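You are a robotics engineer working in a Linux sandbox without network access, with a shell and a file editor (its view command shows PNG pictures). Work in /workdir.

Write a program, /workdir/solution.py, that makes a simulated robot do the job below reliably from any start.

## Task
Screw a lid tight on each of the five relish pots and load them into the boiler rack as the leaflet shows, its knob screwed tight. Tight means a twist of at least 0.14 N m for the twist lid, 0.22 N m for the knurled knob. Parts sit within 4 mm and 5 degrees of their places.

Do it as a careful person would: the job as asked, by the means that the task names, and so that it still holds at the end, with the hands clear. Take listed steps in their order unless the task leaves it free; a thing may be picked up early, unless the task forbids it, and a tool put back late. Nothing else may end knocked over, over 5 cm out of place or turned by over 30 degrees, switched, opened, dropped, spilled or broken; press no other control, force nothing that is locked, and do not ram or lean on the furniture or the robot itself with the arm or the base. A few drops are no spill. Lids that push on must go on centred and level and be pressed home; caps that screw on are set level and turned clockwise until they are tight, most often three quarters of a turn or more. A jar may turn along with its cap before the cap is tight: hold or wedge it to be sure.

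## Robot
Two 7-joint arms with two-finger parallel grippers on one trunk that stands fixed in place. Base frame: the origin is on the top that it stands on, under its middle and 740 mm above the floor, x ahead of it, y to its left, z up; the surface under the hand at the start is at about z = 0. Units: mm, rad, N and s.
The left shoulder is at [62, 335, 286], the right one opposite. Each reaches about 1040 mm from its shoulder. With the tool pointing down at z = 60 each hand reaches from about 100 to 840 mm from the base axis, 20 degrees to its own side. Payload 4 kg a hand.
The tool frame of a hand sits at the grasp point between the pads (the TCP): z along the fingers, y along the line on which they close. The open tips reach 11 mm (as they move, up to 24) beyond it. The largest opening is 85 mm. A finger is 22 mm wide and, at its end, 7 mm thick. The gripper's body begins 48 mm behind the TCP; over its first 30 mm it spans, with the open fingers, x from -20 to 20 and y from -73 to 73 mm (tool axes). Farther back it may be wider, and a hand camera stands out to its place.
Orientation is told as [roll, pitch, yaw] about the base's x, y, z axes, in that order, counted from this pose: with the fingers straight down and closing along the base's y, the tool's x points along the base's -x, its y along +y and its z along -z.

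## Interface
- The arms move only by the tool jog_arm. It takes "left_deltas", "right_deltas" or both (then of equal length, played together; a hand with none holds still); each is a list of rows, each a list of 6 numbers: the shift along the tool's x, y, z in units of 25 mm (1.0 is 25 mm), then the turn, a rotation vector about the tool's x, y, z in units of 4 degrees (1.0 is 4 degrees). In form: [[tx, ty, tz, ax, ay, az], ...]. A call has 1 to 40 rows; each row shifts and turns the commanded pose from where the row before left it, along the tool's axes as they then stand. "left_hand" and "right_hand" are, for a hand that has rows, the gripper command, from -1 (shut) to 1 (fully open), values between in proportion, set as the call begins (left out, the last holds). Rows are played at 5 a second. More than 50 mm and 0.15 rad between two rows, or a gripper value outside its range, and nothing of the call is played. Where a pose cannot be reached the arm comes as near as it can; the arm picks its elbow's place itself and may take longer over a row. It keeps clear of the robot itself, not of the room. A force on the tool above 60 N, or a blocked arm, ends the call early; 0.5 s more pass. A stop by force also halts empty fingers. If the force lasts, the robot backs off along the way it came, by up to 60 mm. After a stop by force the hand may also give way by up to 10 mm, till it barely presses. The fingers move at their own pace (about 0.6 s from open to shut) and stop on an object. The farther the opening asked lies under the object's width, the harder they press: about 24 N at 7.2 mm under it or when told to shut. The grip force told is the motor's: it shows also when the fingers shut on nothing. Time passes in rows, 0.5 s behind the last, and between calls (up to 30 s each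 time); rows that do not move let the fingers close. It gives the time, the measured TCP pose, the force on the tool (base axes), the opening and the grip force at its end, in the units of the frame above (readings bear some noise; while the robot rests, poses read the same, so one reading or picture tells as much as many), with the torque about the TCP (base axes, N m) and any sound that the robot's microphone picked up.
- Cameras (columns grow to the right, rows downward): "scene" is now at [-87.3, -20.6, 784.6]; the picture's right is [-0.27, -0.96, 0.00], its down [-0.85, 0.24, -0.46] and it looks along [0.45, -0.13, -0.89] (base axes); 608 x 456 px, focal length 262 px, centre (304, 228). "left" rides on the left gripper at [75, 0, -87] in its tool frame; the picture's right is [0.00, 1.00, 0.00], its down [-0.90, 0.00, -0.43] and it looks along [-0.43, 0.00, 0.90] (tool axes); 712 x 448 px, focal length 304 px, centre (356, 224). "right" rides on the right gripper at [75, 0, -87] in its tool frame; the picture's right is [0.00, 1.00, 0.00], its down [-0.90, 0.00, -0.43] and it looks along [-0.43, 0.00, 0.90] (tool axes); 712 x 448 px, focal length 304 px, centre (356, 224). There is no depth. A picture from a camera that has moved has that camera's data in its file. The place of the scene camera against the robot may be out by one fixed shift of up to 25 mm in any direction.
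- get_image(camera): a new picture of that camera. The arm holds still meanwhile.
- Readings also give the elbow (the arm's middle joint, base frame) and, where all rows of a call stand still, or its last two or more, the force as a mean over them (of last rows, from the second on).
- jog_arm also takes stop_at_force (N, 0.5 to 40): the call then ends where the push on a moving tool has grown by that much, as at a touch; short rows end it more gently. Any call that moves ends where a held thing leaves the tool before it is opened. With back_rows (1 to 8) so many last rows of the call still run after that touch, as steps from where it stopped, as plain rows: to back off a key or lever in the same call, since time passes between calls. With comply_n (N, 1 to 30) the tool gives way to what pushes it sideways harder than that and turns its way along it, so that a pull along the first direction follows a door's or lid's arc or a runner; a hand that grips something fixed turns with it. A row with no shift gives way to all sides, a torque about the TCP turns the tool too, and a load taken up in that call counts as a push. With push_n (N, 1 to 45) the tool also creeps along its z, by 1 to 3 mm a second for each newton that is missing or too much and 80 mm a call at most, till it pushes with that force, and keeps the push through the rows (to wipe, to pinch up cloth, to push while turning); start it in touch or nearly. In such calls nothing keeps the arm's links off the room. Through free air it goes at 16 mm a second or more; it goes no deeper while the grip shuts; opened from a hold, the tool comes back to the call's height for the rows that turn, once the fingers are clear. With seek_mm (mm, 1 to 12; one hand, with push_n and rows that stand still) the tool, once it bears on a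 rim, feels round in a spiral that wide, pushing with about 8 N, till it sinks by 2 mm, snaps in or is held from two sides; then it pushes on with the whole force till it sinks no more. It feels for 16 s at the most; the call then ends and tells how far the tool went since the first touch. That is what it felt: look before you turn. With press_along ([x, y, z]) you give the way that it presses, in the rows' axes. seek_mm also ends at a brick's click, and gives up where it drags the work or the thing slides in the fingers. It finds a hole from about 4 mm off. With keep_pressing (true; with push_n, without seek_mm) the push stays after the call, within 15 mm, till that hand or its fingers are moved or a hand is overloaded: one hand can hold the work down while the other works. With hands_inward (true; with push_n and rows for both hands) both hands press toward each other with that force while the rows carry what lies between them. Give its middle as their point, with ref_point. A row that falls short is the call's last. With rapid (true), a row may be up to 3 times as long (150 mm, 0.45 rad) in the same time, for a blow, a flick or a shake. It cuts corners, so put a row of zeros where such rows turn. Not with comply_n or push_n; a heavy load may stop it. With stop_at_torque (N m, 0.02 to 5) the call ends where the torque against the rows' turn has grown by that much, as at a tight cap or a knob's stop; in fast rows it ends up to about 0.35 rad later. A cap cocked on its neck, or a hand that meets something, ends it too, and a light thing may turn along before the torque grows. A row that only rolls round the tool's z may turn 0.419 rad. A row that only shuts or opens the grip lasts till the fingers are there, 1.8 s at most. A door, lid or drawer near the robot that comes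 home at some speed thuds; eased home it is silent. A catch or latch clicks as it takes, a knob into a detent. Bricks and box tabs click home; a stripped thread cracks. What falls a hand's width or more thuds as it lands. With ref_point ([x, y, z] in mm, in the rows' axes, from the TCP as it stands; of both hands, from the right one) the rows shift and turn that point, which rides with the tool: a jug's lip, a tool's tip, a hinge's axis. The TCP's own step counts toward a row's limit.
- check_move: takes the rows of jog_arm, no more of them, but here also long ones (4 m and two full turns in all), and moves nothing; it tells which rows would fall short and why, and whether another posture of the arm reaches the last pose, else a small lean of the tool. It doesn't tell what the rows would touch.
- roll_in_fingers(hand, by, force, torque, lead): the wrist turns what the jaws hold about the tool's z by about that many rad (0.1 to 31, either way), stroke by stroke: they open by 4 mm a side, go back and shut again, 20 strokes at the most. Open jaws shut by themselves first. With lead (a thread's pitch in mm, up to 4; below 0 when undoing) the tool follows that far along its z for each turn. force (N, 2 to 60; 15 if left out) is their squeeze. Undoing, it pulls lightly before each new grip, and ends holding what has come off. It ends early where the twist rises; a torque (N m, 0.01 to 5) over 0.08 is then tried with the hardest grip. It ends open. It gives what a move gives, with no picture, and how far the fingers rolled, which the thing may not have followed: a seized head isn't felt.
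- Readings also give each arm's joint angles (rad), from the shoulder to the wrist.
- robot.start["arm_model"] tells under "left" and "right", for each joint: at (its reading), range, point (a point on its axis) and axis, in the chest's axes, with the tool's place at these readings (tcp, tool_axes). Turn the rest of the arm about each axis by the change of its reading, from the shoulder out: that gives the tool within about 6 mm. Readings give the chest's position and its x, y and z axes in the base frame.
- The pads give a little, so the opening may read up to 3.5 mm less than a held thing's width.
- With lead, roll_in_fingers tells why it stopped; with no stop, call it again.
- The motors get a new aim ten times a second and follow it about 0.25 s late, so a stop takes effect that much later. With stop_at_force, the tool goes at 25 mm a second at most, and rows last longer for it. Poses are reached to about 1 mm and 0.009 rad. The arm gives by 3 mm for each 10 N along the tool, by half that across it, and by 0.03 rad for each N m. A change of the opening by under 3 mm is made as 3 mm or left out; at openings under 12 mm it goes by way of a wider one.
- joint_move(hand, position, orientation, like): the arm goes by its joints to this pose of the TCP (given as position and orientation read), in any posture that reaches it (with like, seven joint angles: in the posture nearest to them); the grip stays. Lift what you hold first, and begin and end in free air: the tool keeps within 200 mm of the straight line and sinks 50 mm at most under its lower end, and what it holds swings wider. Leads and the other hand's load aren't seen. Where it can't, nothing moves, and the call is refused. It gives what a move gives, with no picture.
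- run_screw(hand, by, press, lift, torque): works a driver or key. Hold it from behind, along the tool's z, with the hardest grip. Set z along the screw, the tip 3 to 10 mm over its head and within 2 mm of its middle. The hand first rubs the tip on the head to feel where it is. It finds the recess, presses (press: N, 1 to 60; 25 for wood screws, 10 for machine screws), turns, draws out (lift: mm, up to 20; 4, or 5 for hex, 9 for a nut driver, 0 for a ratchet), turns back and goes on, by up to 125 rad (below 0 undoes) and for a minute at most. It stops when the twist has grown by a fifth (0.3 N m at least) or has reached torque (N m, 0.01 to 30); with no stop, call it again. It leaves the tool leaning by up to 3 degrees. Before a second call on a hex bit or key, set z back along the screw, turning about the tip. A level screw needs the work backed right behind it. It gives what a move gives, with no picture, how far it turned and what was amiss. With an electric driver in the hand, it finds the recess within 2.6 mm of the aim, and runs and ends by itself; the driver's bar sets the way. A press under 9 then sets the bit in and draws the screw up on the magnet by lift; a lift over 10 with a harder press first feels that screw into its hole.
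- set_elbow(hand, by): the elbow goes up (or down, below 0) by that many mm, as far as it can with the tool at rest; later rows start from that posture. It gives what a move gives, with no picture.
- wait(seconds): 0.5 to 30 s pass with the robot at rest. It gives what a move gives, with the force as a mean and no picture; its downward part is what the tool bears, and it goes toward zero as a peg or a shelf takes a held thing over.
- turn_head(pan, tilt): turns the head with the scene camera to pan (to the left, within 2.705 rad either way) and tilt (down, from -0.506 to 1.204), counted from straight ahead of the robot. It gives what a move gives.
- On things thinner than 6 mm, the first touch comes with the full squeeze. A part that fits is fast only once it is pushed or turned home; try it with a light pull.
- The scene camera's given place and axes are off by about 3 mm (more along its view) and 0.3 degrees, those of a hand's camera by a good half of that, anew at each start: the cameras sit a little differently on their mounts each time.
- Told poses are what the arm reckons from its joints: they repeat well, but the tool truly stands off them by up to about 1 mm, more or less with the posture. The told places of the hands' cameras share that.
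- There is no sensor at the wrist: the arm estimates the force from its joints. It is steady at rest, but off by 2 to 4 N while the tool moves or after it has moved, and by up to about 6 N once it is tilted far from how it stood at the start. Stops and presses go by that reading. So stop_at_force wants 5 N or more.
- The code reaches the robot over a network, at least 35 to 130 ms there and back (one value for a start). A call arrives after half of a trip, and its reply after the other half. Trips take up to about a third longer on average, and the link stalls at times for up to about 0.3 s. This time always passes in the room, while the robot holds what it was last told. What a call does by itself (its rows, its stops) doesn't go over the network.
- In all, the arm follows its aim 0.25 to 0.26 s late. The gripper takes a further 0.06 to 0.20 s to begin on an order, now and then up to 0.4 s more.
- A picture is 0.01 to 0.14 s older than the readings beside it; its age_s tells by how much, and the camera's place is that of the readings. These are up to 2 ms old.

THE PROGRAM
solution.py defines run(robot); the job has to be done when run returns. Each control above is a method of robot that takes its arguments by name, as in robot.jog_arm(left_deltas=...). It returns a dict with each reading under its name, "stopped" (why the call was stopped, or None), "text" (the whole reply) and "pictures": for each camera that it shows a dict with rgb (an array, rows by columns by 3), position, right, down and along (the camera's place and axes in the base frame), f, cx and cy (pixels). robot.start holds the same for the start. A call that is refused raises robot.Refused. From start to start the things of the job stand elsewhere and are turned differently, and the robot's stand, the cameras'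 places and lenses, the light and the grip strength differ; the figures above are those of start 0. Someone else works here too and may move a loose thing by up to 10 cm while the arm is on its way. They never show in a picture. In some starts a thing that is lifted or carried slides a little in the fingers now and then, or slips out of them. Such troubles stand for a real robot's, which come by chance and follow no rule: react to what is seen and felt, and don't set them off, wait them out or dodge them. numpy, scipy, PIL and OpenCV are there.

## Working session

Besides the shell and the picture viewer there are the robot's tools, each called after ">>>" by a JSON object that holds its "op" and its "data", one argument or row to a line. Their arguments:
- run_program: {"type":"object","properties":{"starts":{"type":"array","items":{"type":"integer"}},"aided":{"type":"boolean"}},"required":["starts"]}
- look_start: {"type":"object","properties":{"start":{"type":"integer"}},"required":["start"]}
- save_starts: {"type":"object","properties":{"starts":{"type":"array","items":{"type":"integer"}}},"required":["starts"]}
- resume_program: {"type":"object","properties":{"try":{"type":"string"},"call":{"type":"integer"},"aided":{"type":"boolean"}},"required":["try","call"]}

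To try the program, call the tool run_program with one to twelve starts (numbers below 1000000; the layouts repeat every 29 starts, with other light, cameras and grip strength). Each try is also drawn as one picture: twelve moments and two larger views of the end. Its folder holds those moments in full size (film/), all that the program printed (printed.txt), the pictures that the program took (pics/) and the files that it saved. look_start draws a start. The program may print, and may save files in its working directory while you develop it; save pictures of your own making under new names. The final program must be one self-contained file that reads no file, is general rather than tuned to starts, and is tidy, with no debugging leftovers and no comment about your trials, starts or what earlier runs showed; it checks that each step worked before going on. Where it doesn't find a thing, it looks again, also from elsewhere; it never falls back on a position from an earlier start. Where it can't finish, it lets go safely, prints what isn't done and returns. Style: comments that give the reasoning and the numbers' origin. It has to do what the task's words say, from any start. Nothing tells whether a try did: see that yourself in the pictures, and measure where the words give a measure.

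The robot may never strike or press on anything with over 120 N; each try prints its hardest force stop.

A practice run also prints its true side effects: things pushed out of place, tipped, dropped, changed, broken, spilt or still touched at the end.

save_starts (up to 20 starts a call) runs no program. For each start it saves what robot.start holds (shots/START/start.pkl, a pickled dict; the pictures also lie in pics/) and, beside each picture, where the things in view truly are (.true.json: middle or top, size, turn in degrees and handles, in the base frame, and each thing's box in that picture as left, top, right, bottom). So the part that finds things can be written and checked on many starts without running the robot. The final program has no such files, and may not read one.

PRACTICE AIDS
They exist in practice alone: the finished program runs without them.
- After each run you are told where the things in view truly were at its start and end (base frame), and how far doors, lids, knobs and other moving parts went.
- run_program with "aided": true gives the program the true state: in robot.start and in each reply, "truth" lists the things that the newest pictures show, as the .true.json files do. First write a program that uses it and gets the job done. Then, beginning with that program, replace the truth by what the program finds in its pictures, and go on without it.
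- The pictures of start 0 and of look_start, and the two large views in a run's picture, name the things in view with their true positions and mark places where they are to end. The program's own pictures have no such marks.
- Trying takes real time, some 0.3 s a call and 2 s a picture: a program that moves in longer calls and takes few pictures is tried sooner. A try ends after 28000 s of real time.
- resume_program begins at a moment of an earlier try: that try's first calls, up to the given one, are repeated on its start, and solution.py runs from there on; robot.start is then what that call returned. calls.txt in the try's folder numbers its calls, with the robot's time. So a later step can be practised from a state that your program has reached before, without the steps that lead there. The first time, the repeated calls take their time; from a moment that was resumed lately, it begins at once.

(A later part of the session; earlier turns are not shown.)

```bash
cd /workdir && sed -n 331,760p src/4_job.py
```

```text
            if not arm.feel(arm.pose_for(place - UP * 4, yaw)) or arm.load_foot()[2] < 3:
                break
        thing = self.let_go(arm, SPARE)
        thing.foot[2], thing.blur = 0.0, 3.0
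        self.room.loose.append(thing)
        arm.go(arm.pose.back(90))

    def put_aside(self, arm):
        place = self.resting_place(arm.load.thing, arm, arm.load.lean, self.arms)
        if not place:
            raise Trouble(f"no free place for the {arm.load.thing.kind.name}")
        self.put_down(arm, *place)

    @staticmethod
    def let_go(arm, spare):
        thing, arm.load = arm.carried(), None
        arm.grip(thing.kind.width + spare)
        return thing

    # ------------------------------------------------------------------ putting things into the rack

    def reaches(self, arm, kind, foot, yaws, lean=0.0):
        """Whether the hand has room to hold a thing at this seat, and over it, in all these yaws."""
        poses = [holding(kind, foot, yaw, lean) for yaw in yaws]
        poses += [pose.level(205) for pose in poses]
        # The fingers' way between the loaded parts is fixed by the choice of yaws.
        ignore = self.room.loaded + ([] if kind is POT else [self.rack])
        return self.room.gap(arm, poses, kind.width + SPARE / 2, ignore=ignore) > 3

    def on_post(self, z):
        return self.rack.foot + UP * z

    def spoke(self, foot):
        return atan2(foot[1] - self.rack.foot[1], foot[0] - self.rack.foot[0])

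    def across_spoke(self, arm, foot, lean=0.0):
        """A yaw in which the hand can hold a pot in the ring at this place, or None.

        Only fingers that close across the ring's spoke fit between the post and the other pots.
        """
        return next((yaw for yaw in arm.yaws(foot, self.spoke(foot), pi) if self.reaches(arm, POT, foot, [yaw], lean)),
                    None)

    @staticmethod
    def rarest(mine, others):
        """Of the seats that this arm can serve, those that the other one cannot go first."""
        if not mine:
            raise Trouble("no seat is in reach")
        return min(mine.items(), key=lambda item: item[0] in others)

    def bring(self, arm, seat, yaw, height, back=None):
        """Carry the load over its seat, and measure the rack and the hold there; returns the picture.

        A hand that leans forwards stays back, or its load would hide the seat.
        """
        back = max(0.0, 130 * tan(arm.load.lean)) if back is None else back
        over = arm.pose_for(seat, yaw).level(height)
        poses = [over.moved(-share * back * heading(yaw)) for share in (1, 0.7, 0.4, 0)]
        clear = (pose for pose in poses if self.room.gap(arm, [pose], arm.width, arm.load) > 5)
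        self.travel(arm, next(clear, over))
        return self.look_at_rack(arm)

    @staticmethod
    def insert(arm, seat, yaw, entry):
        """Lower the load to its seat. entry is the height of its foot where it could first catch."""
        seated, drop = arm.pose_for(seat, yaw), entry - seat[2]
        arm.go(seated.level(arm.at[2]), seated.raised(drop + 7), within=0.6)
        for attempt in range(4):
            if attempt:
                arm.press(8, seek_mm=2 + attempt)
            arm.feel(arm.pose.raised(seat[2] - 3 - arm.load_foot()[2]))
            # The foot's height is known to a mm or two; the more often the seek finds it held, the more is allowed.
            if arm.load_foot()[2] - seat[2] < max(min(drop / 2, 6), 1.2 * attempt):
                return
        raise Trouble(f"the {arm.load.thing.kind.name} does not go down to its seat")

    def leave(self, arm, seat, spare):
        """Let go of the seated load, draw back and see that it stays; returns it."""
        thing = replace(self.let_go(arm, spare), foot=seat)
        self.room.loaded.append(thing)
        arm.go(arm.pose.level(CLEAR))
        picture = self.look_at_rack(arm)
        if not self.eyes.confirm(picture, thing):
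            self.room.loaded.remove(thing)
            raise Trouble(f"the {thing.kind.name} does not show in its place")
        return thing

    def set_divider(self):
        def serves(arm, lean):
            yaws = arm.azimuth(self.rack.foot) + np.array([-FIFTH, 0, FIFTH]) / 2
            return self.reaches(arm, DIVIDER, self.on_post(PLATE_TOP), yaws, lean)

        arm = self.fetch(DIVIDER, serves)
        picture = self.bring(arm, self.on_post(PLATE_TOP), arm.azimuth(self.rack.foot), CLEAR + 5)
        self.eyes.measure_holes(picture, self.rack)
        yaw = arm.yaws(self.rack.foot, self.rack.angle + RING_TO_HOLES - arm.load.angle, FIFTH)[0]
        # Its hub is 10 mm over its feet, so it meets the stud when they are that far below the tip.
        self.insert(arm, self.on_post(PLATE_TOP), yaw, entry=STUD_TOP - 10)
        self.divider = self.leave(arm, self.on_post(PLATE_TOP), SPARE)

    def turn_divider(self):
        """The round hub may have turned in the fingers: check the rings' angle, and put it right."""
        arm = self.working
        for attempt in range(4):
            self.eyes.measure_holes(self.look_at_rack(arm), self.rack)
            miss = wrap(self.rack.angle + RING_TO_HOLES - self.divider.angle, FIFTH)
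            # 4 mm are allowed, of which the pots' play takes 1.5; a degree is one more.
            if abs(miss) < radians(1 + attempt / 3):
                self.divider.done = True
                return
            pose = holding(DIVIDER, self.divider.foot, arm.pose.yaw, arm.pose.lean)
            arm.opening = DIVIDER.width + SPARE
            arm.go(pose.level(arm.at[2]), pose.raised(STUD_TOP - DIVIDER.tips), within=0.8)
            if not self.take_hold(arm, self.divider, pose):
                raise Trouble("the fingers have missed the hub")
            arm.load = None
            arm.go(holding(DIVIDER, self.divider.foot + UP, pose.yaw + miss, pose.lean))
            self.divider.angle += miss
            arm.grip(DIVIDER.width + SPARE)
            arm.go(arm.pose.level(CLEAR))
        raise Trouble("the divider's rings do not stand as the leaflet shows")

    def empty_rings(self, arm, lean):
        """The empty rings that the hand can serve, each with a yaw."""
        yaws = {ring: self.across_spoke(arm, self.divider.ring(ring), lean) for ring in range(POT.count)
                if not self.pot_in(ring)}
        return {ring: yaw for ring, yaw in yaws.items() if yaw is not None}

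    def pot_in(self, ring):
        pots = self.placed(POT) + self.placed(CLOSED_POT)
        return next((pot for pot in pots if apart(pot.foot, self.divider.ring(ring)) < POT.radius), None)

    def fetch_pot(self):
        if CLOSED_POT not in self.eyes.sought:
            self.fetch(POT, self.empty_rings)
        elif not self.free_jammed_pot():
            self.fetch(CLOSED_POT, self.empty_rings)

    def free_jammed_pot(self):
        """A closed pot that has fallen onto its ring may jam there askew: take it off. False if none shows."""
        arm = self.working
        seat = next(self.divider.ring(ring) for ring in range(POT.count) if not self.pot_in(ring))
        arm.opening = CLOSED_POT.width + SPARE
        self.travel(arm, Pose(seat - CAMERA_AHEAD * heading(arm.azimuth(seat)), arm.azimuth(seat)).level(CLEAR + 25))
        lid = self.eyes.find_lid_over(self.look_at_rack(arm), seat)
        if lid is None:
            return False
        if apart(lid, seat) < 5:
            self.room.loaded.append(Thing(CLOSED_POT, seat))   # it has gone down after all
            return True
        # It leans over the edge of its foot that has caught on the ring, 65 mm under the lid's middle.
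        way, tilt = atan2(*(lid - seat)[1::-1]), asin(min(apart(lid, seat) / 60, 0.6))
        lid[2] = RING_TOP - POT.radius * sin(tilt) + 65 * cos(tilt)
        pot = Thing(CLOSED_POT, lid - 65 * (heading(way) * sin(tilt) + UP * cos(tilt)))
        # Upright fingers that close across its lean stay over the other lids.
        tips = max(lid[2] - 8, LID_HOME + LID.height + 2)
        for yaw in arm.yaws(lid, way, pi):
            pose = Pose(lid, yaw).level(tips + tip_reach(CLOSED_POT.width))
            if self.room.gap(arm, [pose], arm.opening) > 0:
                self.travel(arm, pose.level(CLEAR))
                arm.go(pose.raised(30), within=0.8)
                if self.take_hold(arm, pot, pose):
                    arm.load.lean = tilt * np.sign(cos(yaw - way))
                    arm.go(pose.raised(40), step=8)
                    return True
        raise Trouble("the fingers have missed the pot that has jammed in its ring")

    def seat_pot(self):
        arm = self.working
        ring, yaw = self.rarest(self.empty_rings(arm, arm.load.lean), self.empty_rings(self.other(arm), 0.0))
        self.bring(arm, self.divider.ring(ring), yaw, CLEAR - 28 + arm.load.thing.kind.tips)
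        seat = self.divider.ring(ring)
        self.insert(arm, seat, yaw + wrap(self.spoke(seat) - yaw, pi), entry=RING_TOP)
        self.leave(arm, seat, SPARE / 2)
        self.eyes.sought = KINDS

    # ------------------------------------------------------------------ the lids

    def strokes(self, arm):
        """The open pots that the hand can serve, each with the first and last yaw of a stroke.

        The thread is half a turn long: the stroke takes nearly all of that if there is room.
        It ends with the fingers along or across the spoke, where they can open between the lids.
        """
        found = {}
        for pot, stroke in product(self.placed(POT), np.radians([170, 125, 80])):
            foot = pot.foot + UP * (LID_HOME - PLATE_TOP)
            for middle in arm.yaws(foot, self.spoke(foot) + stroke / 2, pi / 2, radians(135) - stroke / 2):
                yaws = np.linspace(middle + stroke / 2, middle - stroke / 2, 8)
                if pot not in found and self.reaches(arm, LID, foot, yaws):
                    found[pot] = yaws[0], yaws[-1]
        return found

    def set_lid(self):
        arm = self.fetch(LID, lambda arm, lean: not lean and self.strokes(arm))
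        pot, (first, last) = self.rarest(self.strokes(arm), self.strokes(self.other(arm)))
        # The pot has 1.5 mm of play in its ring, so the lid is aimed at the pot itself.
        if not self.eyes.measure(self.bring(arm, pot.foot, first, CLEAR + 20), pot, reach=4):
            raise Trouble("the open pot does not show in its ring")
        self.insert(arm, pot.foot + UP * (LID_STARTS - PLATE_TOP), first, entry=PLATE_TOP + POT.height)
        arm.press(6)
        arm.load, pot.kind = None, CLOSED_POT
        arm.spin(first - last, radians(8), push_n=6)
        arm.ease()
        arm.grip(LID.width + SPARE / 2)
        arm.go(arm.pose.level(CLEAR))

    def meetings(self, arm):
        """Where this hand can hold out a closed pot: the pot's foot, its first pose, and the other hand's.

        The other hand points straight away from its shoulder, which keeps its wrist untwisted.
        """
        helper = self.other(arm)
        for distance, inward in product((665, 710, 755), (62, 70, 54, 46, 38, 30)):
            yaw = -helper.side * radians(inward)
            foot = (helper.shoulder + distance * heading(yaw)) * [1, 1, 0] + UP * 160
            stroke = [holding(CLOSED_POT, foot, yaw + side * LID_STROKE / 2, 0.0) for side in (1, -1)]
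            if (all(abs(pose.yaw - arm.azimuth(foot)) < radians(130) for pose in stroke)
                    and self.room.gap(arm, stroke, WIDE_OPEN) > 10):
                yield foot, stroke[0], Pose(foot + UP * 22, yaw, radians(85)).back(6)

    def lift_out(self):
        """In its ring a pot spins at about 0.1 N m, and no second hand has room there: lift it by its lid."""
        pot = next(pot for pot in self.placed(CLOSED_POT) if not pot.done)
        for arm in (self.working, self.other(self.working)):
            yaw = self.across_spoke(arm, pot.foot)
            if yaw is not None and any(self.meetings(arm)):
                break
        else:
            raise Trouble("no hand can take the closed pot")
        arm.opening = CLOSED_POT.width + SPARE / 2
        self.travel(arm, holding(CLOSED_POT, pot.foot, yaw, 0.0).level(CLEAR + 5))
        if not self.eyes.measure(self.look_at_rack(arm), pot, reach=4):
            raise Trouble("the lid does not show on its pot")
        pose = holding(CLOSED_POT, pot.foot, yaw, 0.0)
        arm.go(pose.level(arm.at[2]), pose.raised(24), within=0.8)
        if not self.take_hold(arm, pot, pose):
            raise Trouble("the fingers have missed the lid")
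        self.room.loaded.remove(pot)
        arm.go(pose.raised(40), step=8)
        arm.go(pose.level(CLEAR + 30))

    def tighten_lid(self):
        """Hold the pot with the other hand, and twist the lid until that hand feels that it is tight."""
        arm, helper = self.working, self.other(self.working)
        foot, first, hold = next(self.meetings(arm))
        self.travel(arm, first)
        self.look(arm)
        arm.go(arm.pose_for(foot, first.yaw), within=0.8)
        self.room.rest(arm, arm.pose, CLOSED_POT.width, arm.load)
        helper.opening = WIDE_OPEN
        try:
            self.take_way(helper, hold.back(85))
            try:
                helper.go(hold, step=12, within=1.0)
                self.twist_lid(arm, helper)
            finally:
                helper.grip(WIDE_OPEN)
                helper.go(helper.pose.back(85))
            self.park(helper)
        except Trouble:
            self.park(helper)
            raise
        finally:
            self.room.rest(arm, self.parking[arm], WIDE_OPEN)

    @staticmethod
    def twist_lid(arm, helper):
        """Hold the pot and turn the lid in small steps until it is tight.

        0.14 N m are asked for, but the mean of the two arms' readings may be off by 0.3, so only
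        0.6 leave no doubt. A weak grip slips before that, at 0.35 N m or more. That shows in the
        opening, which grows by most of a mm as the pads climb over one of the lid's ridges.
        """
        start, slack = arm.pose, arm.twist - helper.twist
        helper.grip(0)
        if helper.width < POT.width / 2:
            # The lid has come up alone. It is set down from the fingertips' height.
            arm.load = Load(Thing(LID, arm.at), np.array([0, 0, tip_reach(LID.width) + 3]), 0.0, 0.0)
            raise Trouble("the lid's thread has not taken")
        if abs(helper.width - POT.width) > MISREAD:
            raise Trouble("the second hand has no hold on the pot")
        felt = 0.0
        for _ in range(3):
            narrowest = arm.width
            for _ in range(20):
                # At the thread's end the twist grows by up to 0.2 N m a degree, so 3 degrees are a safe step.
                if arm.spin(LID_STROKE / 20, radians(4)) or arm.width < narrowest - 1.5:
                    break
                felt, narrowest = max(felt, (arm.twist - helper.twist - slack) / 2), min(narrowest, arm.width)
                if felt > (0.3 if arm.width > narrowest + 0.5 else 0.6):
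                    arm.load.thing.done = True
                    return
            arm.grip(CLOSED_POT.width + SPARE / 2)
            arm.go(start)
            arm.grip(0)
        raise Trouble("the lid does not get tight")

    # ------------------------------------------------------------------ the disc and the knob

    def set_disc(self):
        def serves(arm, lean):
            return self.reaches(arm, DISC, self.on_post(POST_TOP), [arm.azimuth(self.rack.foot)], lean)

        arm = self.fetch(DISC, serves)
        yaw = arm.azimuth(self.rack.foot)
        # The disc leaves the camera a band of 15 degrees; from this far back the band crosses the stud.
        self.bring(arm, self.rack.foot, yaw, 260, back=95 + 200 * tan(arm.load.lean))
        self.insert(arm, self.on_post(POST_TOP), yaw, entry=STUD_TOP)
        self.leave(arm, self.on_post(POST_TOP), SPARE)

    def set_knob(self):
        def serves(arm, lean):
            yaws = arm.azimuth(self.rack.foot) + np.linspace(-KNOB_STROKE, KNOB_STROKE, 7) / 2
            return not lean and self.reaches(arm, KNOB, self.on_post(KNOB_HOME), yaws)

        arm = self.fetch(KNOB, serves)
        yaw = arm.azimuth(self.rack.foot) + KNOB_STROKE / 2
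        self.bring(arm, self.rack.foot, yaw, CLEAR + 10)
        self.insert(arm, self.on_post(KNOB_STARTS), yaw, entry=STUD_TOP)
        arm.press(5)
        arm.spin(KNOB_STROKE, radians(8), push_n=5)
        arm.ease()
        # If the thread has taken, the rack's 21 N hold the hand back from a pull of 7 mm.
        seated, knob = arm.pose, arm.carried()
        arm.feel(seated.raised(7))
        if arm.at[2] > seated.at[2] + 5:
            raise Trouble("the knob's thread has not taken")
        self.let_go(arm, 12)
        self.room.loaded.append(replace(knob, foot=knob.foot * [1, 1, 0] + UP * (KNOB_STARTS - KNOB_PITCH / 2)))

    def tighten_knob(self):
        """Stroke by stroke until the twist rises. Past that point it grows by 0.05 N m a degree.

        The torque's reading jumps while the arm moves, so a stop alone proves nothing. The knob is
        tight when a stroke gets nowhere and the reading drops by well over the 0.22 N m that are
        asked for as the resting hand lets go.
        """
        arm, knob = self.working, self.placed(KNOB)[0]
        for _ in range(18):
            flats = (arm.azimuth(knob.foot) + KNOB_STROKE / 2 + 0.1 - arm.pose.yaw) // (pi / 4)
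            start = holding(KNOB, knob.foot, arm.pose.yaw + flats * pi / 4, 0.0)
            if flats:
                arm.spin(arm.pose.yaw - start.yaw, radians(20))
            arm.lift_elbow(90)
            arm.go(start.level(arm.at[2]), start)
            arm.grip(0)
            if abs(arm.width - KNOB.width) > MISREAD:
                raise Trouble("the fingers have missed the knob")
            stroke = start.yaw - arm.azimuth(knob.foot) + KNOB_STROKE / 2
            if arm.spin(stroke, radians(10), stop_at_torque=0.3):
                arm.spin(radians(5), radians(1.5))
            held, turned = arm.twist, start.yaw - arm.pose.yaw
            arm.grip(KNOB.width + 12)
            if turned < radians(45) and held - arm.twist > 0.35:
                knob.done = True
                return arm.go(arm.pose.level(CLEAR + 15))
            knob.foot[2] = max(knob.foot[2] - KNOB_PITCH * turned / (2 * pi), KNOB_HOME)
        raise Trouble("the knob does not get tight")

    # ------------------------------------------------------------------ when a step fails

    def recover(self):
        """Raise the hand, set down what it holds, and see anew what is where."""
        arm = self.working
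        closed = arm.load and arm.load.thing.kind is CLOSED_POT
        if closed:
            self.eyes.sought = (RACK, DISC, DIVIDER, POT, CLOSED_POT, LID, KNOB)
        if arm.load and arm.width < arm.load.thing.kind.width - 8:
            arm.load = None
        if not arm.load and not arm.opening:
            arm.grip(min(arm.width + SPARE / 2, WIDE_OPEN))
        if arm.at[2] < CLEAR - 5:
            arm.go(arm.pose.level(CLEAR))
        if arm.load:
            # Only a closed pot that is still held well goes on as it is.
            if not closed or arm.load.lean or not self.eyes.measure_load(self.eyes.from_hand(arm), arm):
                self.put_aside(arm)
        elif self.surveyed and not self.placed(KNOB):
            arm.grip(WIDE_OPEN)
            self.eyes.update(self.look(arm))
        if self.divider and self.divider.done and not self.placed(DISC) and not arm.load:
            self.take_stock()
        self.troubled = False

    def take_stock(self):
        """See what is in the rack: a pot may have fallen back into its ring, or stayed behind without its lid."""
        arm = min(self.arms, key=lambda arm: abs(apart(arm.shoulder, self.rack.foot) - 450))
        self.travel(arm, Pose(self.rack.foot, arm.azimuth(self.rack.foot)).level(CLEAR + 15))
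        picture = self.look_at_rack(arm)
        for ring, kind in product(range(POT.count), (POT, CLOSED_POT)):
            known, seen = self.pot_in(ring), Thing(kind, self.divider.ring(ring))
            if (not known or known.kind is not kind) and self.eyes.measure(picture, seen, reach=4):
                self.room.loaded = [thing for thing in self.room.loaded if thing is not known] + [seen]
        if all(map(self.pot_in, range(POT.count))):
            self.eyes.sought = KINDS
        disc = Thing(DISC, self.on_post(POST_TOP))
        if self.eyes.confirm(picture, disc):
            self.room.loaded.append(disc)

    def finish(self):
        """Leave both hands empty and clear of the work."""
        try:
            if self.working.load:
                self.put_aside(self.working)
            for arm in self.parking:
                self.park(arm)
        except Trouble as trouble:
            print(f"drawing back: {trouble}")


def run(robot):
    job, failures = Job(robot), Counter()
    # A step that has failed eight times will not get better; clearing up still comes first.
    while (steps := job.to_do()) and failures[steps[0][0]] < 8:
        name, step = steps[0]
        try:
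            step()
        except Trouble as trouble:
            print(f"{name}: {trouble}")
            failures[name] += 1
            job.troubled = True
    job.finish()
    print("Not done: " + ", ".join(name for name, _ in steps) if steps else "The rack is loaded.")
```

```bash
cd /workdir && cat src/9_dev.py src/2_truth.py dev/mkres.py dev/ds.py dev/ev.py; ls dev; ls runs | tail -40
```

```text
# ======== development logging ========
import json as _json, time as _time, traceback as _tb
_SHORT={'boiler rack':'R','ring divider':'V','relish pot':'P','twist lid':'L','clamp disc':'D','knurled knob':'K'}
_KIND={'rack':'R','divider':'V','pot':'P','closed pot':'P','lid':'L','disc':'D','knob':'K'}
class _Proxy:
    def __init__(s,robot):
        s._r=robot; s.start=robot.start; s.Refused=robot.Refused; s.n=0; s.log=open('log.txt','w'); s.pics=open('pics.jsonl','w'); s.job=None; s.last=robot.start; s.step=''; s.truth=None
    def say(s,*a): print(*a,file=s.log); s.log.flush()
    def __getattr__(s,name):
        def f(**k):
            who='/'.join(x.name for x in _tb.extract_stack()[:-1] if x.name not in ('call','play','follow','f','run','attempt','<module>','_run','<lambda>','_run_module_as_main','_run_code','take','shot','from_hand','main'))[-60:]
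            try: o=getattr(s._r,name)(**k)
            except s.Refused as e:
                s.say('REFUSED',name,who,e); raise
            s.n+=1
            if name=='get_image':
                c=k['camera']; p=o['pictures'][c]; arm=[a for a in s.job.arms if a.name==c]
                ld=arm[0].load if arm else None; s.truth=o.get('truth')
                rec=dict(n=s.n,step=s.step,who=who,cam=c,position=np.array(p['position']).tolist(),truth=o.get('truth'),
                  read={q:np.array(s.last[c+'_'+q]).tolist() for q in ('position','orientation','grip_width')} if arm else None,
                  load=dict(kind=ld.thing.kind.name,offset=ld.offset.tolist(),lean=float(ld.lean),angle=float(ld.angle)) if ld else None,
                  things=[(t.kind.name,t.foot.tolist(),float(t.angle),t in s.job.room.loaded) for t in s.job.room.loose+s.job.room.loaded])
                print(_json.dumps(rec),file=s.pics); s.pics.flush(); s.say(s.n,'PIC',c,who)
            elif name=='check_move':
                if 'every row is in reach' not in o['text']: s.say(s.n,'CHECK',who,o['text'][:300].replace('\n',' | '))
            else:
                s.last=o
                h=k.get('hand') or ('left' if 'left_deltas' in k else 'right')
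                ex=[l for l in o['text'].split('\n') if not l.startswith(('left_','right_','chest','clock','head','stopped')) and 'joints allow' not in l]
                opt={a:b for a,b in k.items() if 'deltas' not in a and a not in('hand','like','orientation','position','press_along')}
                rows=np.array(k.get(h+'_deltas',[[0]*6])).sum(0)*[25,25,25,4,4,4]
                tr=''; g='left' if h=='right' else 'right'
                if o.get('truth') and (o[h+'_position'][2]<145 or 'tighten_lid' in who):
                    tr=' '.join('%s(%d,%d,%d y%d t%d)'%(_SHORT[t['name']],*t['centre'][:2],t['foot_top_z'][0],t['yaw'],t['tilt']) for t in o['truth'] if t['name'] in _SHORT and (apart(t['centre'],o[h+'_position'])<25))
                s.say(s.n,o['clock'],h[0],name[:5] if name!='jog_arm' else '',who[-34:],'dz%.0f a%.0f'%(rows[2],rows[5]),{a:round(b,2) for a,b in opt.items()} or '',o[h+'_position'],'F',o[h+'_wrist_force'],'Tz',o[h+'_ft_torque'][2],*(['other',o[g+'_wrist_force'],o[g+'_ft_torque'][2]] if 'tighten_lid' in who else []),'w',o[h+'_grip_width'],o[h+'_gripper_force'],'q',np.round(o[h+'_joint angles'],1).tolist(),('STOP '+o['stopped'][:110]) if o['stopped'] else '',ex or '',tr)
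            return o
        return f
def _dump(j):
    T=lambda t:(t.kind.name,t.foot.tolist(),float(t.angle),float(t.blur),t.done)
    r=j.room
    return dict(table=[list(map(float,r.table.low)),list(map(float,r.table.high))],leaflet=[r.leaflet.front.tolist(),atan2(r.leaflet.back[1],r.leaflet.back[0])],loose=list(map(T,r.loose)),loaded=list(map(T,r.loaded)),
      shifts={k:v.tolist() for k,v in j.eyes.shifts.items()},sought=[k.name for k in j.eyes.sought],troubled=j.troubled,working=j.working.name,
      parking={a.name:(p.at.tolist(),p.yaw) for a,p in j.parking.items()},opening={a.name:a.opening for a in j.arms},
      load=(T(j.working.load.thing),j.working.load.offset.tolist(),float(j.working.load.lean),float(j.working.load.angle)) if j.working.load else None)
def _save(j,n):
    if j.surveyed:
        with open('states.jsonl','a') as f: print(_json.dumps(dict(n=n,**_dump(j))),file=f)
def _load(j,d):
    K={k.name:k for k in(*KINDS,CLOSED_POT)}; T=lambda t:Thing(K[t[0]],np.array(t[1]),*t[2:]); r=j.room
    r.table=Table(*d['table']); r.leaflet=Leaflet(np.array(d['leaflet'][0]),d['leaflet'][1]); r.loose=list(map(T,d['loose'])); r.loaded=list(map(T,d['loaded']))
    for k,v in d['shifts'].items(): j.eyes.shifts[k]=np.array(v)
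    j.eyes.sought=KINDS if 'closed pot' not in d['sought'] else tuple(K[k] for k in d['sought']); j.troubled=d['troubled']; j.surveyed=True; j.rack=r.known(RACK)[0]; j.divider=(j.placed(DIVIDER) or [None])[0]
    for a in j.arms:
        j.parking[a]=Pose(np.array(d['parking'][a.name][0]),d['parking'][a.name][1]); r.rest(a,j.parking[a],WIDE_OPEN); a.opening=a.opening_sent=d['opening'][a.name]
        if a.name==d['working']:
            j.working=a
            if d['load']: a.load=Load(T(d['load'][0]),np.array(d['load'][1]),*d['load'][2:])
_run=run
def run(robot):
    import builtins
    px=_Proxy(robot); t0=_time.time()
    init,todo=Job.__init__,Job.to_do
    def i2(self,r):
        px.job=self; init(self,r)
        if '_STATE' in globals(): _load(self,_STATE)
    def t2(self):
        steps=todo(self)
        if steps:
            px.step=steps[0][0]; px.say('=====',px.step,'call',px.n,'real %.0f cpu %.0f'%(_time.time()-t0,_time.process_time()))
            _save(self,px.n)
            if px.n>globals().get('_LIMIT',1e9): raise SystemExit
        return steps
    Job.__init__,Job.to_do=i2,t2
    sc=Picture.scores
    def sc2(*a,**k):
        px.sc=sc(*a,**k); return px.sc
    Picture.scores=sc2
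    mr,ml,me=Eyes.measure_rack,Eyes.measure_load,Eyes.measure
    def near(kind,foot):
        c=[t for t in (px.truth or []) if _SHORT.get(t['name'])==_KIND[kind.name]]
        if not c: return ''
        t=min(c,key=lambda t:apart(t['centre'],foot)); f=np.array([*t['centre'][:2],t['foot_top_z'][0]])
        if kind is DIVIDER: f=f-6.3*heading(radians(t['yaw']-90))
        return 'err %s yaw %.1f tilt %.1f'%((foot-f).round(1).tolist(),t['yaw'],t['tilt'])
    def mr2(self,picture,rack):
        f=rack.foot; ok=mr(self,picture,rack); px.say('    RACK',ok,np.round(px.sc,2).tolist(),'moved',(rack.foot-f).round(1).tolist()[:2],near(RACK,rack.foot)); return ok
    def ml2(picture,arm):
        f=arm.load_foot(); ok=ml(picture,arm); px.say('    LOAD',arm.load.thing.kind.name,ok,'slid',(arm.load_foot()-f).round(1).tolist(),near(arm.load.thing.kind,arm.load_foot())); return ok
    def me2(picture,thing,reach=8.0):
        f=thing.foot; ok=me(picture,thing,reach); px.say('    MEAS',thing.kind.name,ok,'like %.2f'%picture.likeness(thing.kind,np.array([*thing.foot,thing.angle]),0.3),'moved',(thing.foot-f).round(1).tolist()[:2],near(thing.kind,thing.foot)); return ok
    Eyes.measure_rack,Eyes.measure_load,Eyes.measure=mr2,staticmethod(ml2),staticmethod(me2)
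    def pr(*a,**k):
        if 'file' not in k:
            px.say('>>>',*a)
            if a and str(a[0]).isupper(): return
        builtins.print(*a,**k)
    globals()['print']=pr
    try: _run(px)
    except SystemExit: pass
    except Exception:
        px.say(_tb.format_exc()); raise
    px.say('===== end call',px.n,'real %.0f cpu %.0f'%(_time.time()-t0,_time.process_time()))
    if px.last.get('truth') is not None:
        o=robot.get_image(camera='scene')
        px.say('END',' '.join('%s(%d,%d,%d y%d t%d)'%(_SHORT[t['name']],*t['centre'][:2],t['foot_top_z'][0],t['yaw'],t['tilt']) for t in o['truth'] if t['name'] in _SHORT))

NAMES={'boiler rack':RACK,'ring divider':DIVIDER,'relish pot':POT,'twist lid':LID,'clamp disc':DISC,'knurled knob':KNOB}
def true_things(truth):
    out=[]
    for t in truth:
        if t['name'] in NAMES:
            k=NAMES[t['name']]; foot=np.array([*t['centre'][:2],t['foot_top_z'][0]],float); a=radians(t['yaw'])
            if k is DIVIDER: a-=pi/2; foot-=6.3*heading(a)
            if t.get('closed'): k=CLOSED_POT
            out.append(Thing(k,foot,a)); out[-1].tilt=t['tilt']
    return out
class Pic:
    def __init__(s,truth): s.things=true_things(truth)
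    def without(s,h): return s
    def near(s,kind,foot,d):
        k=[t for t in s.things if t.kind is kind and np.linalg.norm(t.foot-foot)<d]
        return min(k,key=lambda t:np.linalg.norm(t.foot-foot)) if k else None
class Eyes:
    def __init__(s,link,room): s.link,s.room,s.sought,s.refuted=link,room,KINDS,[]
    def find_lid_over(s,*a): return None
    def from_head(s,pan):
        s.link.call('turn_head',pan=pan,tilt=1.15); return Pic(s.link.call('get_image',camera='scene')['truth'])
    def from_hand(s,arm): return Pic(s.link.call('get_image',camera=arm.name)['truth'])
    def update(s,pic):
        seen=[t for t in pic.things if t.foot[2]<2 and t.kind in s.sought]
        s.room.loose=[o for o in s.room.loose if o.kind is RACK or any(t.kind is o.kind and apart(t.foot,o.foot)<o.kind.radius for t in seen)]
        for t in seen:
            k=[o for o in s.room.known(t.kind) if apart(o.foot,t.foot)<o.kind.radius or t.kind is RACK]
            if not k: s.room.loose.append(t)
            elif t.kind is not RACK or not s.room.loaded: k[0].foot,k[0].angle=t.foot,t.angle
    def measure(s,pic,thing,reach=8.):
        t=pic.near(thing.kind,thing.foot,reach+4)
        if t: thing.foot,thing.angle=t.foot,t.angle
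        return bool(t)
    def confirm(s,pic,thing): return pic.near(thing.kind,thing.foot,3) is not None
    def calibrate(s,*a): pass
    def measure_holes(s,pic,rack): rack.angle=pic.near(RACK,rack.foot,30).angle
    def measure_load(s,pic,arm):
        t=pic.near(arm.load.thing.kind,arm.load_foot(),15)
        if not t: return False
        arm.load.offset=arm.axes.T@(t.foot-arm.at)*[1,0,1]; arm.load.angle=t.angle-arm.pose.yaw
        return True
    def measure_rack(s,pic,rack):
        t=pic.near(RACK,rack.foot,130)
        if not t: return False
        d=t.foot-rack.foot
        for o in [rack,*s.room.loaded]:
            o.foot=o.foot+d
            if o.kind is DIVIDER and (v:=pic.near(DIVIDER,o.foot,5)): o.angle+=wrap(v.angle-o.angle,FIFTH)
        return True
"""mkres.py run n [limit]: solution.py that resumes from the saved state at my call n; prints the robot's call number"""
import sys,json,os,subprocess
run,n=sys.argv[1],int(sys.argv[2]); f=f'/workdir/runs/{run}/states.jsonl'
if os.path.exists(f): d=[d for d in map(json.loads,open(f)) if d['n']==n][-1]
else:
    sys.path.insert(0,'/workdir/dev'); from ev import *
    X=Replay(run); X.survey(); X.calib(); r=[r for r in X.R if r['n']>n][0]; R=X.room
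    T=lambda t:(t[0],t[1],t[2],1.0,t[0] in('divider','closed pot'))
    park=lambda sd:([60+380*cos(radians(25)),sd*(330+380*sin(radians(25))),400],sd*radians(25))
    d=dict(table=[list(map(float,R.table.low)),list(map(float,R.table.high))],leaflet=[R.leaflet.front.tolist(),atan2(R.leaflet.back[1],R.leaflet.back[0])],loose=[T(t) for t in r['things'] if not t[3]],loaded=[T(t) for t in r['things'] if t[3]],
      shifts={k:v.tolist() for k,v in X.eyes.shifts.items()},sought=['rack','disc','divider','pot','closed pot','lid','knob'],troubled=True,working=r['cam'],parking=dict(left=park(1),right=park(-1)),opening=dict(left=0,right=68),load=None)
subprocess.run(['/workdir/mk.sh','dev'])
open('/workdir/solution.py','a').write(f'\n_STATE={d!r}\n_LIMIT={sys.argv[3] if len(sys.argv)>3 else 1e9}\n')
"""dataset of logged pictures with truth"""
import json,glob,os,cv2,numpy as np,pickle
def index(run):
    recs=[json.loads(l) for l in open(f'/workdir/runs/{run}/pics.jsonl')]
    files=sorted(f for f in glob.glob(f'/workdir/runs/{run}/pics/*.png') if not os.path.basename(f).startswith('000_'))
    meta={f:json.load(open(f[:-4]+'.json')) for f in files}
    out=[]
    for r in recs:
        m=[f for f in files if f.endswith(r['cam']+'.png') and np.allclose(meta[f]['position'],r['position'],atol=0.06)]
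        if m: r['file']=m[0]; files.remove(m[0]); r['run']=run; out.append(r)
    return out
def picture(r):
    c=json.load(open(r['file'][:-4]+'.json')); c['rgb']=cv2.imread(r['file'])[...,::-1].copy(); return c
def runs(pat='0[12][168]_*'): return sorted(os.path.basename(os.path.dirname(f)) for f in glob.glob(f'/workdir/runs/{pat}/pics.jsonl'))
_c={}
def allrecs(pat='0[12][1238]_*'):
    return [r for run in runs(pat) for r in index(run)]
if __name__=='__main__':
    from collections import Counter
    R=allrecs(); print(len(R),runs('0[12][18]_*')); print(Counter(r['who'].split('/')[-1] for r in R)); print(json.dumps({k:v for k,v in R[20].items() if k not in('truth','things')})); print(R[20]['truth'][0]); print(open(R[20]['file'][:-4]+'.json').read())
"""common for evaluation: replays logged pictures through Eyes"""
import sys,types,re,time,warnings; sys.path.insert(0,'/workdir/dev')
from ds import *; import vis
S=types.ModuleType('S'); sys.modules['S']=S
exec(''.join(open('/workdir/src/'+f).read() for f in ['1_model.py','2_eyes.py','3_room.py']),S.__dict__)
from S import *
from scipy.spatial.transform import Rotation
NAMES={'boiler rack':RACK,'ring divider':DIVIDER,'relish pot':POT,'twist lid':LID,'clamp disc':DISC,'knurled knob':KNOB}
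BYNAME={k.name:k for k in (*KINDS,CLOSED_POT)}
def true_things(truth):
    out=[]
    for t in truth:
        if t['name'] in NAMES:
            k=NAMES[t['name']]; foot=np.array([*t['centre'][:2],t['foot_top_z'][0]],float); a=radians(t['yaw'])
            if k is DIVIDER: a-=pi/2; foot-=6.3*heading(a)
            out.append(Thing(k,foot,a)); out[-1].tilt=t['tilt']
    return out
def axes_of(r): return Rotation.from_euler('xyz',r['read']['orientation']).as_matrix()@np.diag([-1.,1,-1])
class Replay:
    def __init__(s,run):
        s.R=index(run); s.readings={}
        for h,sd in(('left',1),('right',-1)):
            az=-sd*radians(10); s.readings.update({h+'_position':[60+380*cos(az),330*sd+380*sin(az),400],h+'_orientation':[0,0,wrap(az+pi)],h+'_grip_width':85,h+'_joint angles':[0]*7})
        s.arms=[Arm(s,'left'),Arm(s,'right')]; s.room=Room(s.arms); s.eyes=Eyes(s,s.room)
    def call(s,name,**k):
        if name=='get_image': c=picture(s.r); s.rgb=c['rgb']; return dict(pictures={k['camera']:c})
    def pic(s,r):
        s.r=r
        if r['cam']=='scene': p=s.eyes.from_head(0)
        else:
            for k,v in r['read'].items(): s.readings[r['cam']+'_'+k]=v
            s.arm=arm=s.arms[r['cam']=='right']; arm.aim_at,arm.aim_axes=arm.at,arm.axes
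            for a in s.arms: a.load=None
            if r['load']: l=r['load']; arm.load=Load(Thing(BYNAME[l['kind']],np.zeros(3)),np.array(l['offset']),l['lean'],l['angle'])
            p=s.eyes.from_hand(arm)
        p.rgb=s.rgb; return p
    def survey(s):
        P=[s.pic(r) for r in s.R[:7]]; s.eyes.map_room(P[:3],P[3:]); return P
    def calib(s):
        for arm in s.arms:
            rs=[r for r in s.R if r['cam']==arm.name and 'true_up' in r['who']][-2:]
            for r in s.R:
                if r['cam']==arm.name and r['who'].endswith(('begin','begin/look')): s.pic(r)
            if len(rs)==2:
                t=[t for t in true_things(rs[0]['truth']) if t.kind is RACK][0]; s.eyes.calibrate(arm,[s.pic(r) for r in rs],t)
    def all_truth(s,n=12):
        th={}
        for r in s.R[:n]:
            for t in true_things(r['truth']): th[t.kind.name,tuple(t.foot.round())]=t
        return list(th.values())
    def true_leaflet(s):
        leaf=[t for r in s.R[:7] for t in r['truth'] if t['name']=='leaflet' and np.hypot(*t['centre'][:2])<750 and t['centre'][0]>300][0]
        a=radians(leaf['yaw'])+pi/2; return Leaflet(np.array([*leaf['centre'][:2],0])-96*heading(a),a)
4_job_old.py.txt
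b1.py
base0.py
col.py
dbg.py
det.py
det2.py
det3.py
drops.py
ds.py
ed.py
elb.py
ev.py
fing.py
fm.py
hold.py
hold2.py
hold3.py
hold4.py
hv.py
ikfit.py
kin0.py
knob.py
lg.py
lidrel.py
mkres.py
mock.py
ov.py
pm.sh
res_truth.py
rk.py
rk2.py
sheet.py
st.py
sur.py
sur2.py
swv.py
tab.py
tables.json
top.py
tune.py
tw.py
vis.py
z.py
023_start55
023_start57
024_start0
024_start10
024_start11
024_start16
024_start2
024_start27
025_start27
026_start117
026_start119
026_start120
026_start121
026_start122
026_start123
026_start124
026_start125
026_start128
026_start129
026_start130
026_start131
027_start120
028_start133
028_start134
028_start135
028_start136
028_start137
028_start138
028_start139
028_start140
028_start141
028_start142
028_start144
028_start149
029_start117
029_start119
029_start122
029_start125
029_start136
029_start144
```

```bash
cd /workdir && cat dev/pm.sh && cat dev/mock.py && cat dev/drops.py dev/ed.py
```

```text
#!/bin/bash
cd /workdir
export OMP_NUM_THREADS=1 OPENBLAS_NUM_THREADS=1
(timeout 560 python dev/mock.py "$1" "$2" "range(0,29,2)" > /tmp/m0 2>&1 &
timeout 560 python dev/mock.py "$1" "$2" "range(1,29,2)" > /tmp/m1 2>&1; wait)
cat /tmp/m0 /tmp/m1 | sort -n | cut -c1-330
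"""Kinematic stand-in for the robot: checks the job's logic on all layouts with the truth stub."""
import sys,json,pickle,time,numpy as np,io,contextlib
from scipy.spatial.transform import Rotation as R
src=''.join(open('/workdir/src/'+f).read() for f in ['1_model.py','2_eyes.py','2_truth.py','3_room.py','4_job.py'])
import types
S=types.ModuleType('S'); sys.modules['S']=S; exec(src,S.__dict__)
NAME={v:k for k,v in S.NAMES.items()}; NAME[S.CLOSED_POT]='relish pot'
import os; DROP=float(os.environ.get('DROP',0))
class Mock:
    class Refused(Exception): pass
    def __init__(s,n,jit=0,seed=0):
        s.start=d=pickle.load(open(f'/workdir/shots/{n}/start.pkl','rb')); th={}
        for c in ['scene','left','right']:
            for t in json.load(open(f'/workdir/shots/{n}/pics/000_{c}.true.json'))['things']: th[(t['name'],tuple(t['centre']))]=t
        s.leaf=[t for t in th.values() if t['name']=='leaflet']
        s.things=S.true_things(list(th.values())); rng=np.random.default_rng(seed)
        def free(p,k,me=None): return all(S.apart(p,o.foot)>k.radius+o.kind.radius+20 for o in s.things if o is not me) and np.hypot(*p[:2])>100+k.radius and all(S.apart(p,(60,y))>70+k.radius for y in(330,-330))
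        for k in S.KINDS:
            while sum(t.kind is k for t in s.things)<k.count:
                p=np.array([rng.uniform(150,420),rng.uniform(-400,400),0])
                if free(p,k): s.things.append(S.Thing(k,p))
        l=s.leaf[0]; b=S.heading(np.radians(l['yaw'])+np.pi/2); L=S.Leaflet(np.array([*l['centre'][:2],0])-96*b,np.radians(l['yaw'])+np.pi/2)
        if jit:
            for t in s.things:
                for _ in range(20):
                    p=t.foot+jit*rng.uniform(.4,1)*S.heading(rng.uniform(0,7))
                    if free(p,t.kind,t) and L.distance(p[None])[0]>t.kind.radius+20: t.foot=p; break
        s.a={}
        for h in('left','right'):
            s.a[h]=dict(at=np.array(d[h+'_position']),ax=R.from_euler('xyz',d[h+'_orientation']).as_matrix()@np.diag([-1.,1,-1]),w=85.,held=None,yaw=np.pi)
        s.drop=DROP; s.rng=rng; s.t=0; s.calls=0; s.pics=0; s.knob=0; s.puts=0
    def truth(s):
        out=list(s.leaf)
        for t in s.things:
            c=t.foot+(6.3*S.heading(t.angle) if t.kind is S.DIVIDER else 0)
            out.append(dict(name=NAME[t.kind],centre=c.tolist(),foot_top_z=[t.foot[2],0],yaw=np.degrees(t.angle)+90*(t.kind is S.DIVIDER),tilt=0,closed=t.kind is S.CLOSED_POT))
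        return out
    def reply(s,stopped=None):
        o=dict(stopped=stopped,text='',truth=s.truth()); s.calls+=1
        for h,a in s.a.items():
            side=1 if h=='left' else -1; az=np.arctan2(a['at'][1]-330*side,a['at'][0]-60)
            o[h+'_position']=a['at'].tolist(); o[h+'_orientation']=R.from_matrix(a['ax']@np.diag([-1.,1,-1])).as_euler('xyz').tolist()
            o[h+'_grip_width']=a['w']; o[h+'_joint angles']=[0]*6+[(az-a['yaw'])/(0.7*side)]
            o[h+'_wrist_force']=[0,0,0]; o[h+'_ft_torque']=[0,0,a.get('T',0)]
            j=s.job.arms[h=='right'].joints(S.Pose(a['at'],a['yaw'],np.arctan2(a['ax'][2,0],-a['ax'][2,2]))) if hasattr(s,'job') else None
            o[h+'_elbow']=(j[0] if j else np.zeros(3)).tolist()
        return o
    def turn_head(s,**k): s.t+=1.5; return s.reply()
    def wait(s,seconds): s.t+=seconds; return s.reply()
    def set_elbow(s,**k): return s.reply()
    def get_image(s,camera):
        s.pics+=1; o=s.reply(); o['pictures']={camera:s.start['pictures'][camera]}; return o
    def check_move(s,**k): s.calls+=1; return dict(text='every row is in reach')
    def joint_move(s,hand,position,orientation,like):
        a=s.a[hand]; a['at']=np.array(position); a['ax']=R.from_euler('xyz',orientation).as_matrix()@np.diag([-1.,1,-1]); a['yaw']=S.wrap(orientation[2]-np.pi); s.t+=8; return s.reply()
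    def support(s,t):
        r=[o for o in s.things if o.kind is S.RACK][0]
        if S.apart(r.foot,t.foot)>94: return 0
        return {S.DIVIDER:4,S.POT:4,S.CLOSED_POT:4,S.LID:66.3,S.DISC:75,S.KNOB:100.7}[t.kind]
    def jog_arm(s,**k):
        h='left' if 'left_deltas' in k else 'right'; a=s.a[h]; rows=np.array(k[h+'_deltas'],float)
        assert 1<=len(rows)<=40,len(rows)
        if h+'_hand' in k:
            w=(k[h+'_hand']+1)/2*85; assert -1e-9<=w<=85+1e-9,w; s.t+=0.6; o=s.a['left' if h=='right' else 'right']
            if a['held'] and w>a['held'].kind.width:
                t=a['held']; s.puts+=t.foot[2]<2; a['held']=None; a['T']=0
                if not o.get('helps'): t.foot[2]=s.support(t)
                if t.kind is S.LID and t.foot[2]>50:
                    p=min((p for p in s.things if p.kind is S.POT),key=lambda p:S.apart(p.foot,t.foot)); assert S.apart(p.foot,t.foot)<2
                    s.things.remove(t); p.kind=S.CLOSED_POT
                if t.kind is S.KNOB and t.foot[2]>50: t.foot[2]=max(93,100.7-s.knob/360*1.25)
            a['helps']=False
            for t in s.things:
                if w<t.kind.width and t.kind is not S.RACK and not a['held']:
                    p=S.holding(t.kind,t.foot,a['yaw'],np.arctan2(a['ax'][2,0],-a['ax'][2,2]))
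                    if np.linalg.norm(p.at-a['at'])<4: a['held']=t; a['off']=a['ax'].T@(t.foot-a['at']); a['ang']=t.angle-a['yaw']
            a['w']=a['held'].kind.width if a['held'] else w
            t=o['held']
            if w<50 and t and not a['held'] and np.linalg.norm(t.foot+[0,0,22]-a['at'])<10: a['w']=54; a['helps']=True
        s.t+=0.6; stop=None
        for r in rows:
            ang=np.radians(4*np.linalg.norm(r[3:])); assert np.linalg.norm(r[:3])<=2.0001 and ang<=(0.419 if np.abs(r[:5]).max()<1e-9 else 0.15),r
            a['at']=a['at']+a['ax']@r[:3]*25; a['ax']=a['ax']@R.from_rotvec(r[3:]*4,degrees=True).as_matrix(); s.t+=0.2
            a['yaw']+=S.wrap(np.arctan2(a['ax'][0,1],-a['ax'][1,1])-a['yaw'])
            t=a['held']
            if t:
                t.foot=a['at']+a['ax']@a['off']; t.angle=a['yaw']+a['ang']; z=s.support(t) if not s.knob else 0
                if s.drop and r[2]<0 and t.foot[2]>8 and (t.kind is not S.KNOB or t.foot[2]<50) and 'stop_at_force' not in k and s.rng.random()<s.drop:
                    r0=[o for o in s.things if o.kind is S.RACK][0]
                    if S.apart(r0.foot,t.foot)>150 or (t.kind is S.CLOSED_POT and abs(S.apart(r0.foot,t.foot)-56)<1):
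                        t.foot[2]=s.support(t); a['held']=None; a['w']=0; stop='left the tool'; break
                if 'stop_at_force' in k and r[2]>0 and t.foot[2]<z: a['at'][2]+=z-t.foot[2]; t.foot[2]=z; stop='touch'; break
                if 'stop_at_force' in k and r[2]<0 and t.kind is S.KNOB: stop='touch'; break
                if t.kind is S.KNOB and 'stop_at_torque' in k:
                    s.knob+=4*r[5]
                    if s.knob>1945: stop='torque'; a['T']=.6; break
                if t.kind is S.CLOSED_POT and r[5]>0: b=s.a['left' if h=='right' else 'right']; b['T']=b.get('T',0)-.05
            elif 'stop_at_torque' in k: stop='torque'; s.t+=1; break
        return s.reply(stop)
def one(n,jit=0,seed=0,verbose=False):
    m=Mock(n,jit,seed); init=S.Job.__init__
    def i2(self,r): init(self,r); m.job=self
    S.Job.__init__=i2
    def map_room(self,pics,more):
        P=np.array([t.foot for t in m.things]); l=m.leaf[0]; b=S.heading(np.radians(l['yaw'])+np.pi/2); c=np.array([*l['centre'][:2],0])
        self.room.leaflet=S.Leaflet(c-96*b,np.radians(l['yaw'])+np.pi/2)
        T=json.load(open('/workdir/dev/tables.json'))[str(n)]; lo_,hi_=T[:2],T[2:]
        if abs(b[0])<.7:
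            if b[1]>0: hi_[1]=lo_[1]+885
            else: lo_[1]=hi_[1]-885
        self.room.table=S.Table(lo_,hi_); self.update(pics[0])
    S.Eyes.map_room=map_room
    log=[]
    pl=S.Job.plan
    def plan(self,thing,serves):
        r=pl(self,thing,serves)
        if not r: log.append(thing.kind.name[:3]+'?'); return r
        _,g,st=r; log.append('%s%s%s%s'%(thing.kind.name[:3],g.arm.name[0].upper(),'%d'%round(np.degrees(g.pose.lean)) if g.pose.lean else '','*' if st else '')); return r
    S.Job.plan=plan
    out=io.StringIO(); t0=time.time()
    with contextlib.redirect_stdout(out): S.run(m)
    S.Job.__init__=init; S.Job.plan=pl
    L=[l for l in out.getvalue().split('\n') if l and not l.startswith(('LOAD','TWIST'))]
    ok=L[-1].startswith('The rack')
    if verbose or not ok or len(L)>1: print(n,seed,'OK' if ok else 'FAIL','t%d c%d p%d cpu%d'%(m.t,m.calls,m.pics,time.time()-t0),' '.join(log),[l[:70] for l in dict.fromkeys(L[:-1])],flush=True)
    return ok
if __name__=='__main__':
    jit=float(sys.argv[1]); seeds=eval(sys.argv[2]); starts=eval(sys.argv[3]) if len(sys.argv)>3 else range(29)
    r=[one(n,jit,seed,jit==0) for n in starts for seed in seeds]; print(sum(r),len(r))
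import re,glob,json,sys,numpy as np
for r in sorted(glob.glob('runs/'+(sys.argv[1] if len(sys.argv)>1 else '0[23]*'))):
    try: L=open(r+'/log.txt').read().split('\n'); P=[json.loads(l) for l in open(r+'/pics.jsonl')]
    except Exception: continue
    for l in L:
        if 'left the tool' in l and not l.startswith('>>>'):
            n=int(l.split()[0]); pos=np.array(eval(re.search(r'(\[[^]]*\]) F',l)[1]))
            before=[p for p in P if p['n']<n and p['truth']]; after=[p for p in P if p['n']>n and p['truth']][:8]
            odd={}
            for p in after:
                for t in p['truth']:
                    if t['name']!='leaflet' and (t['tilt']>3 or (np.hypot(*(np.array(t['centre'][:2])-pos[:2]))<120 and not any(u['name']==t['name'] and np.linalg.norm(np.array(u['centre'])-t['centre'])<3 for b in before[-4:] for u in b['truth']))): odd.setdefault(t['name'],(t['centre'],t['tilt']))
            print(r[5:],n,l.split()[3][-30:],pos.round().tolist(),odd)
class F:
    def __init__(s,p): s.p='/workdir/src/'+p; s.s=open(s.p).read()
    def rep(s,a,b):
        assert s.s.count(a)==1,(a,s.s.count(a))
        s.s=s.s.replace(a,b); open(s.p,'w').write(s.s)
```

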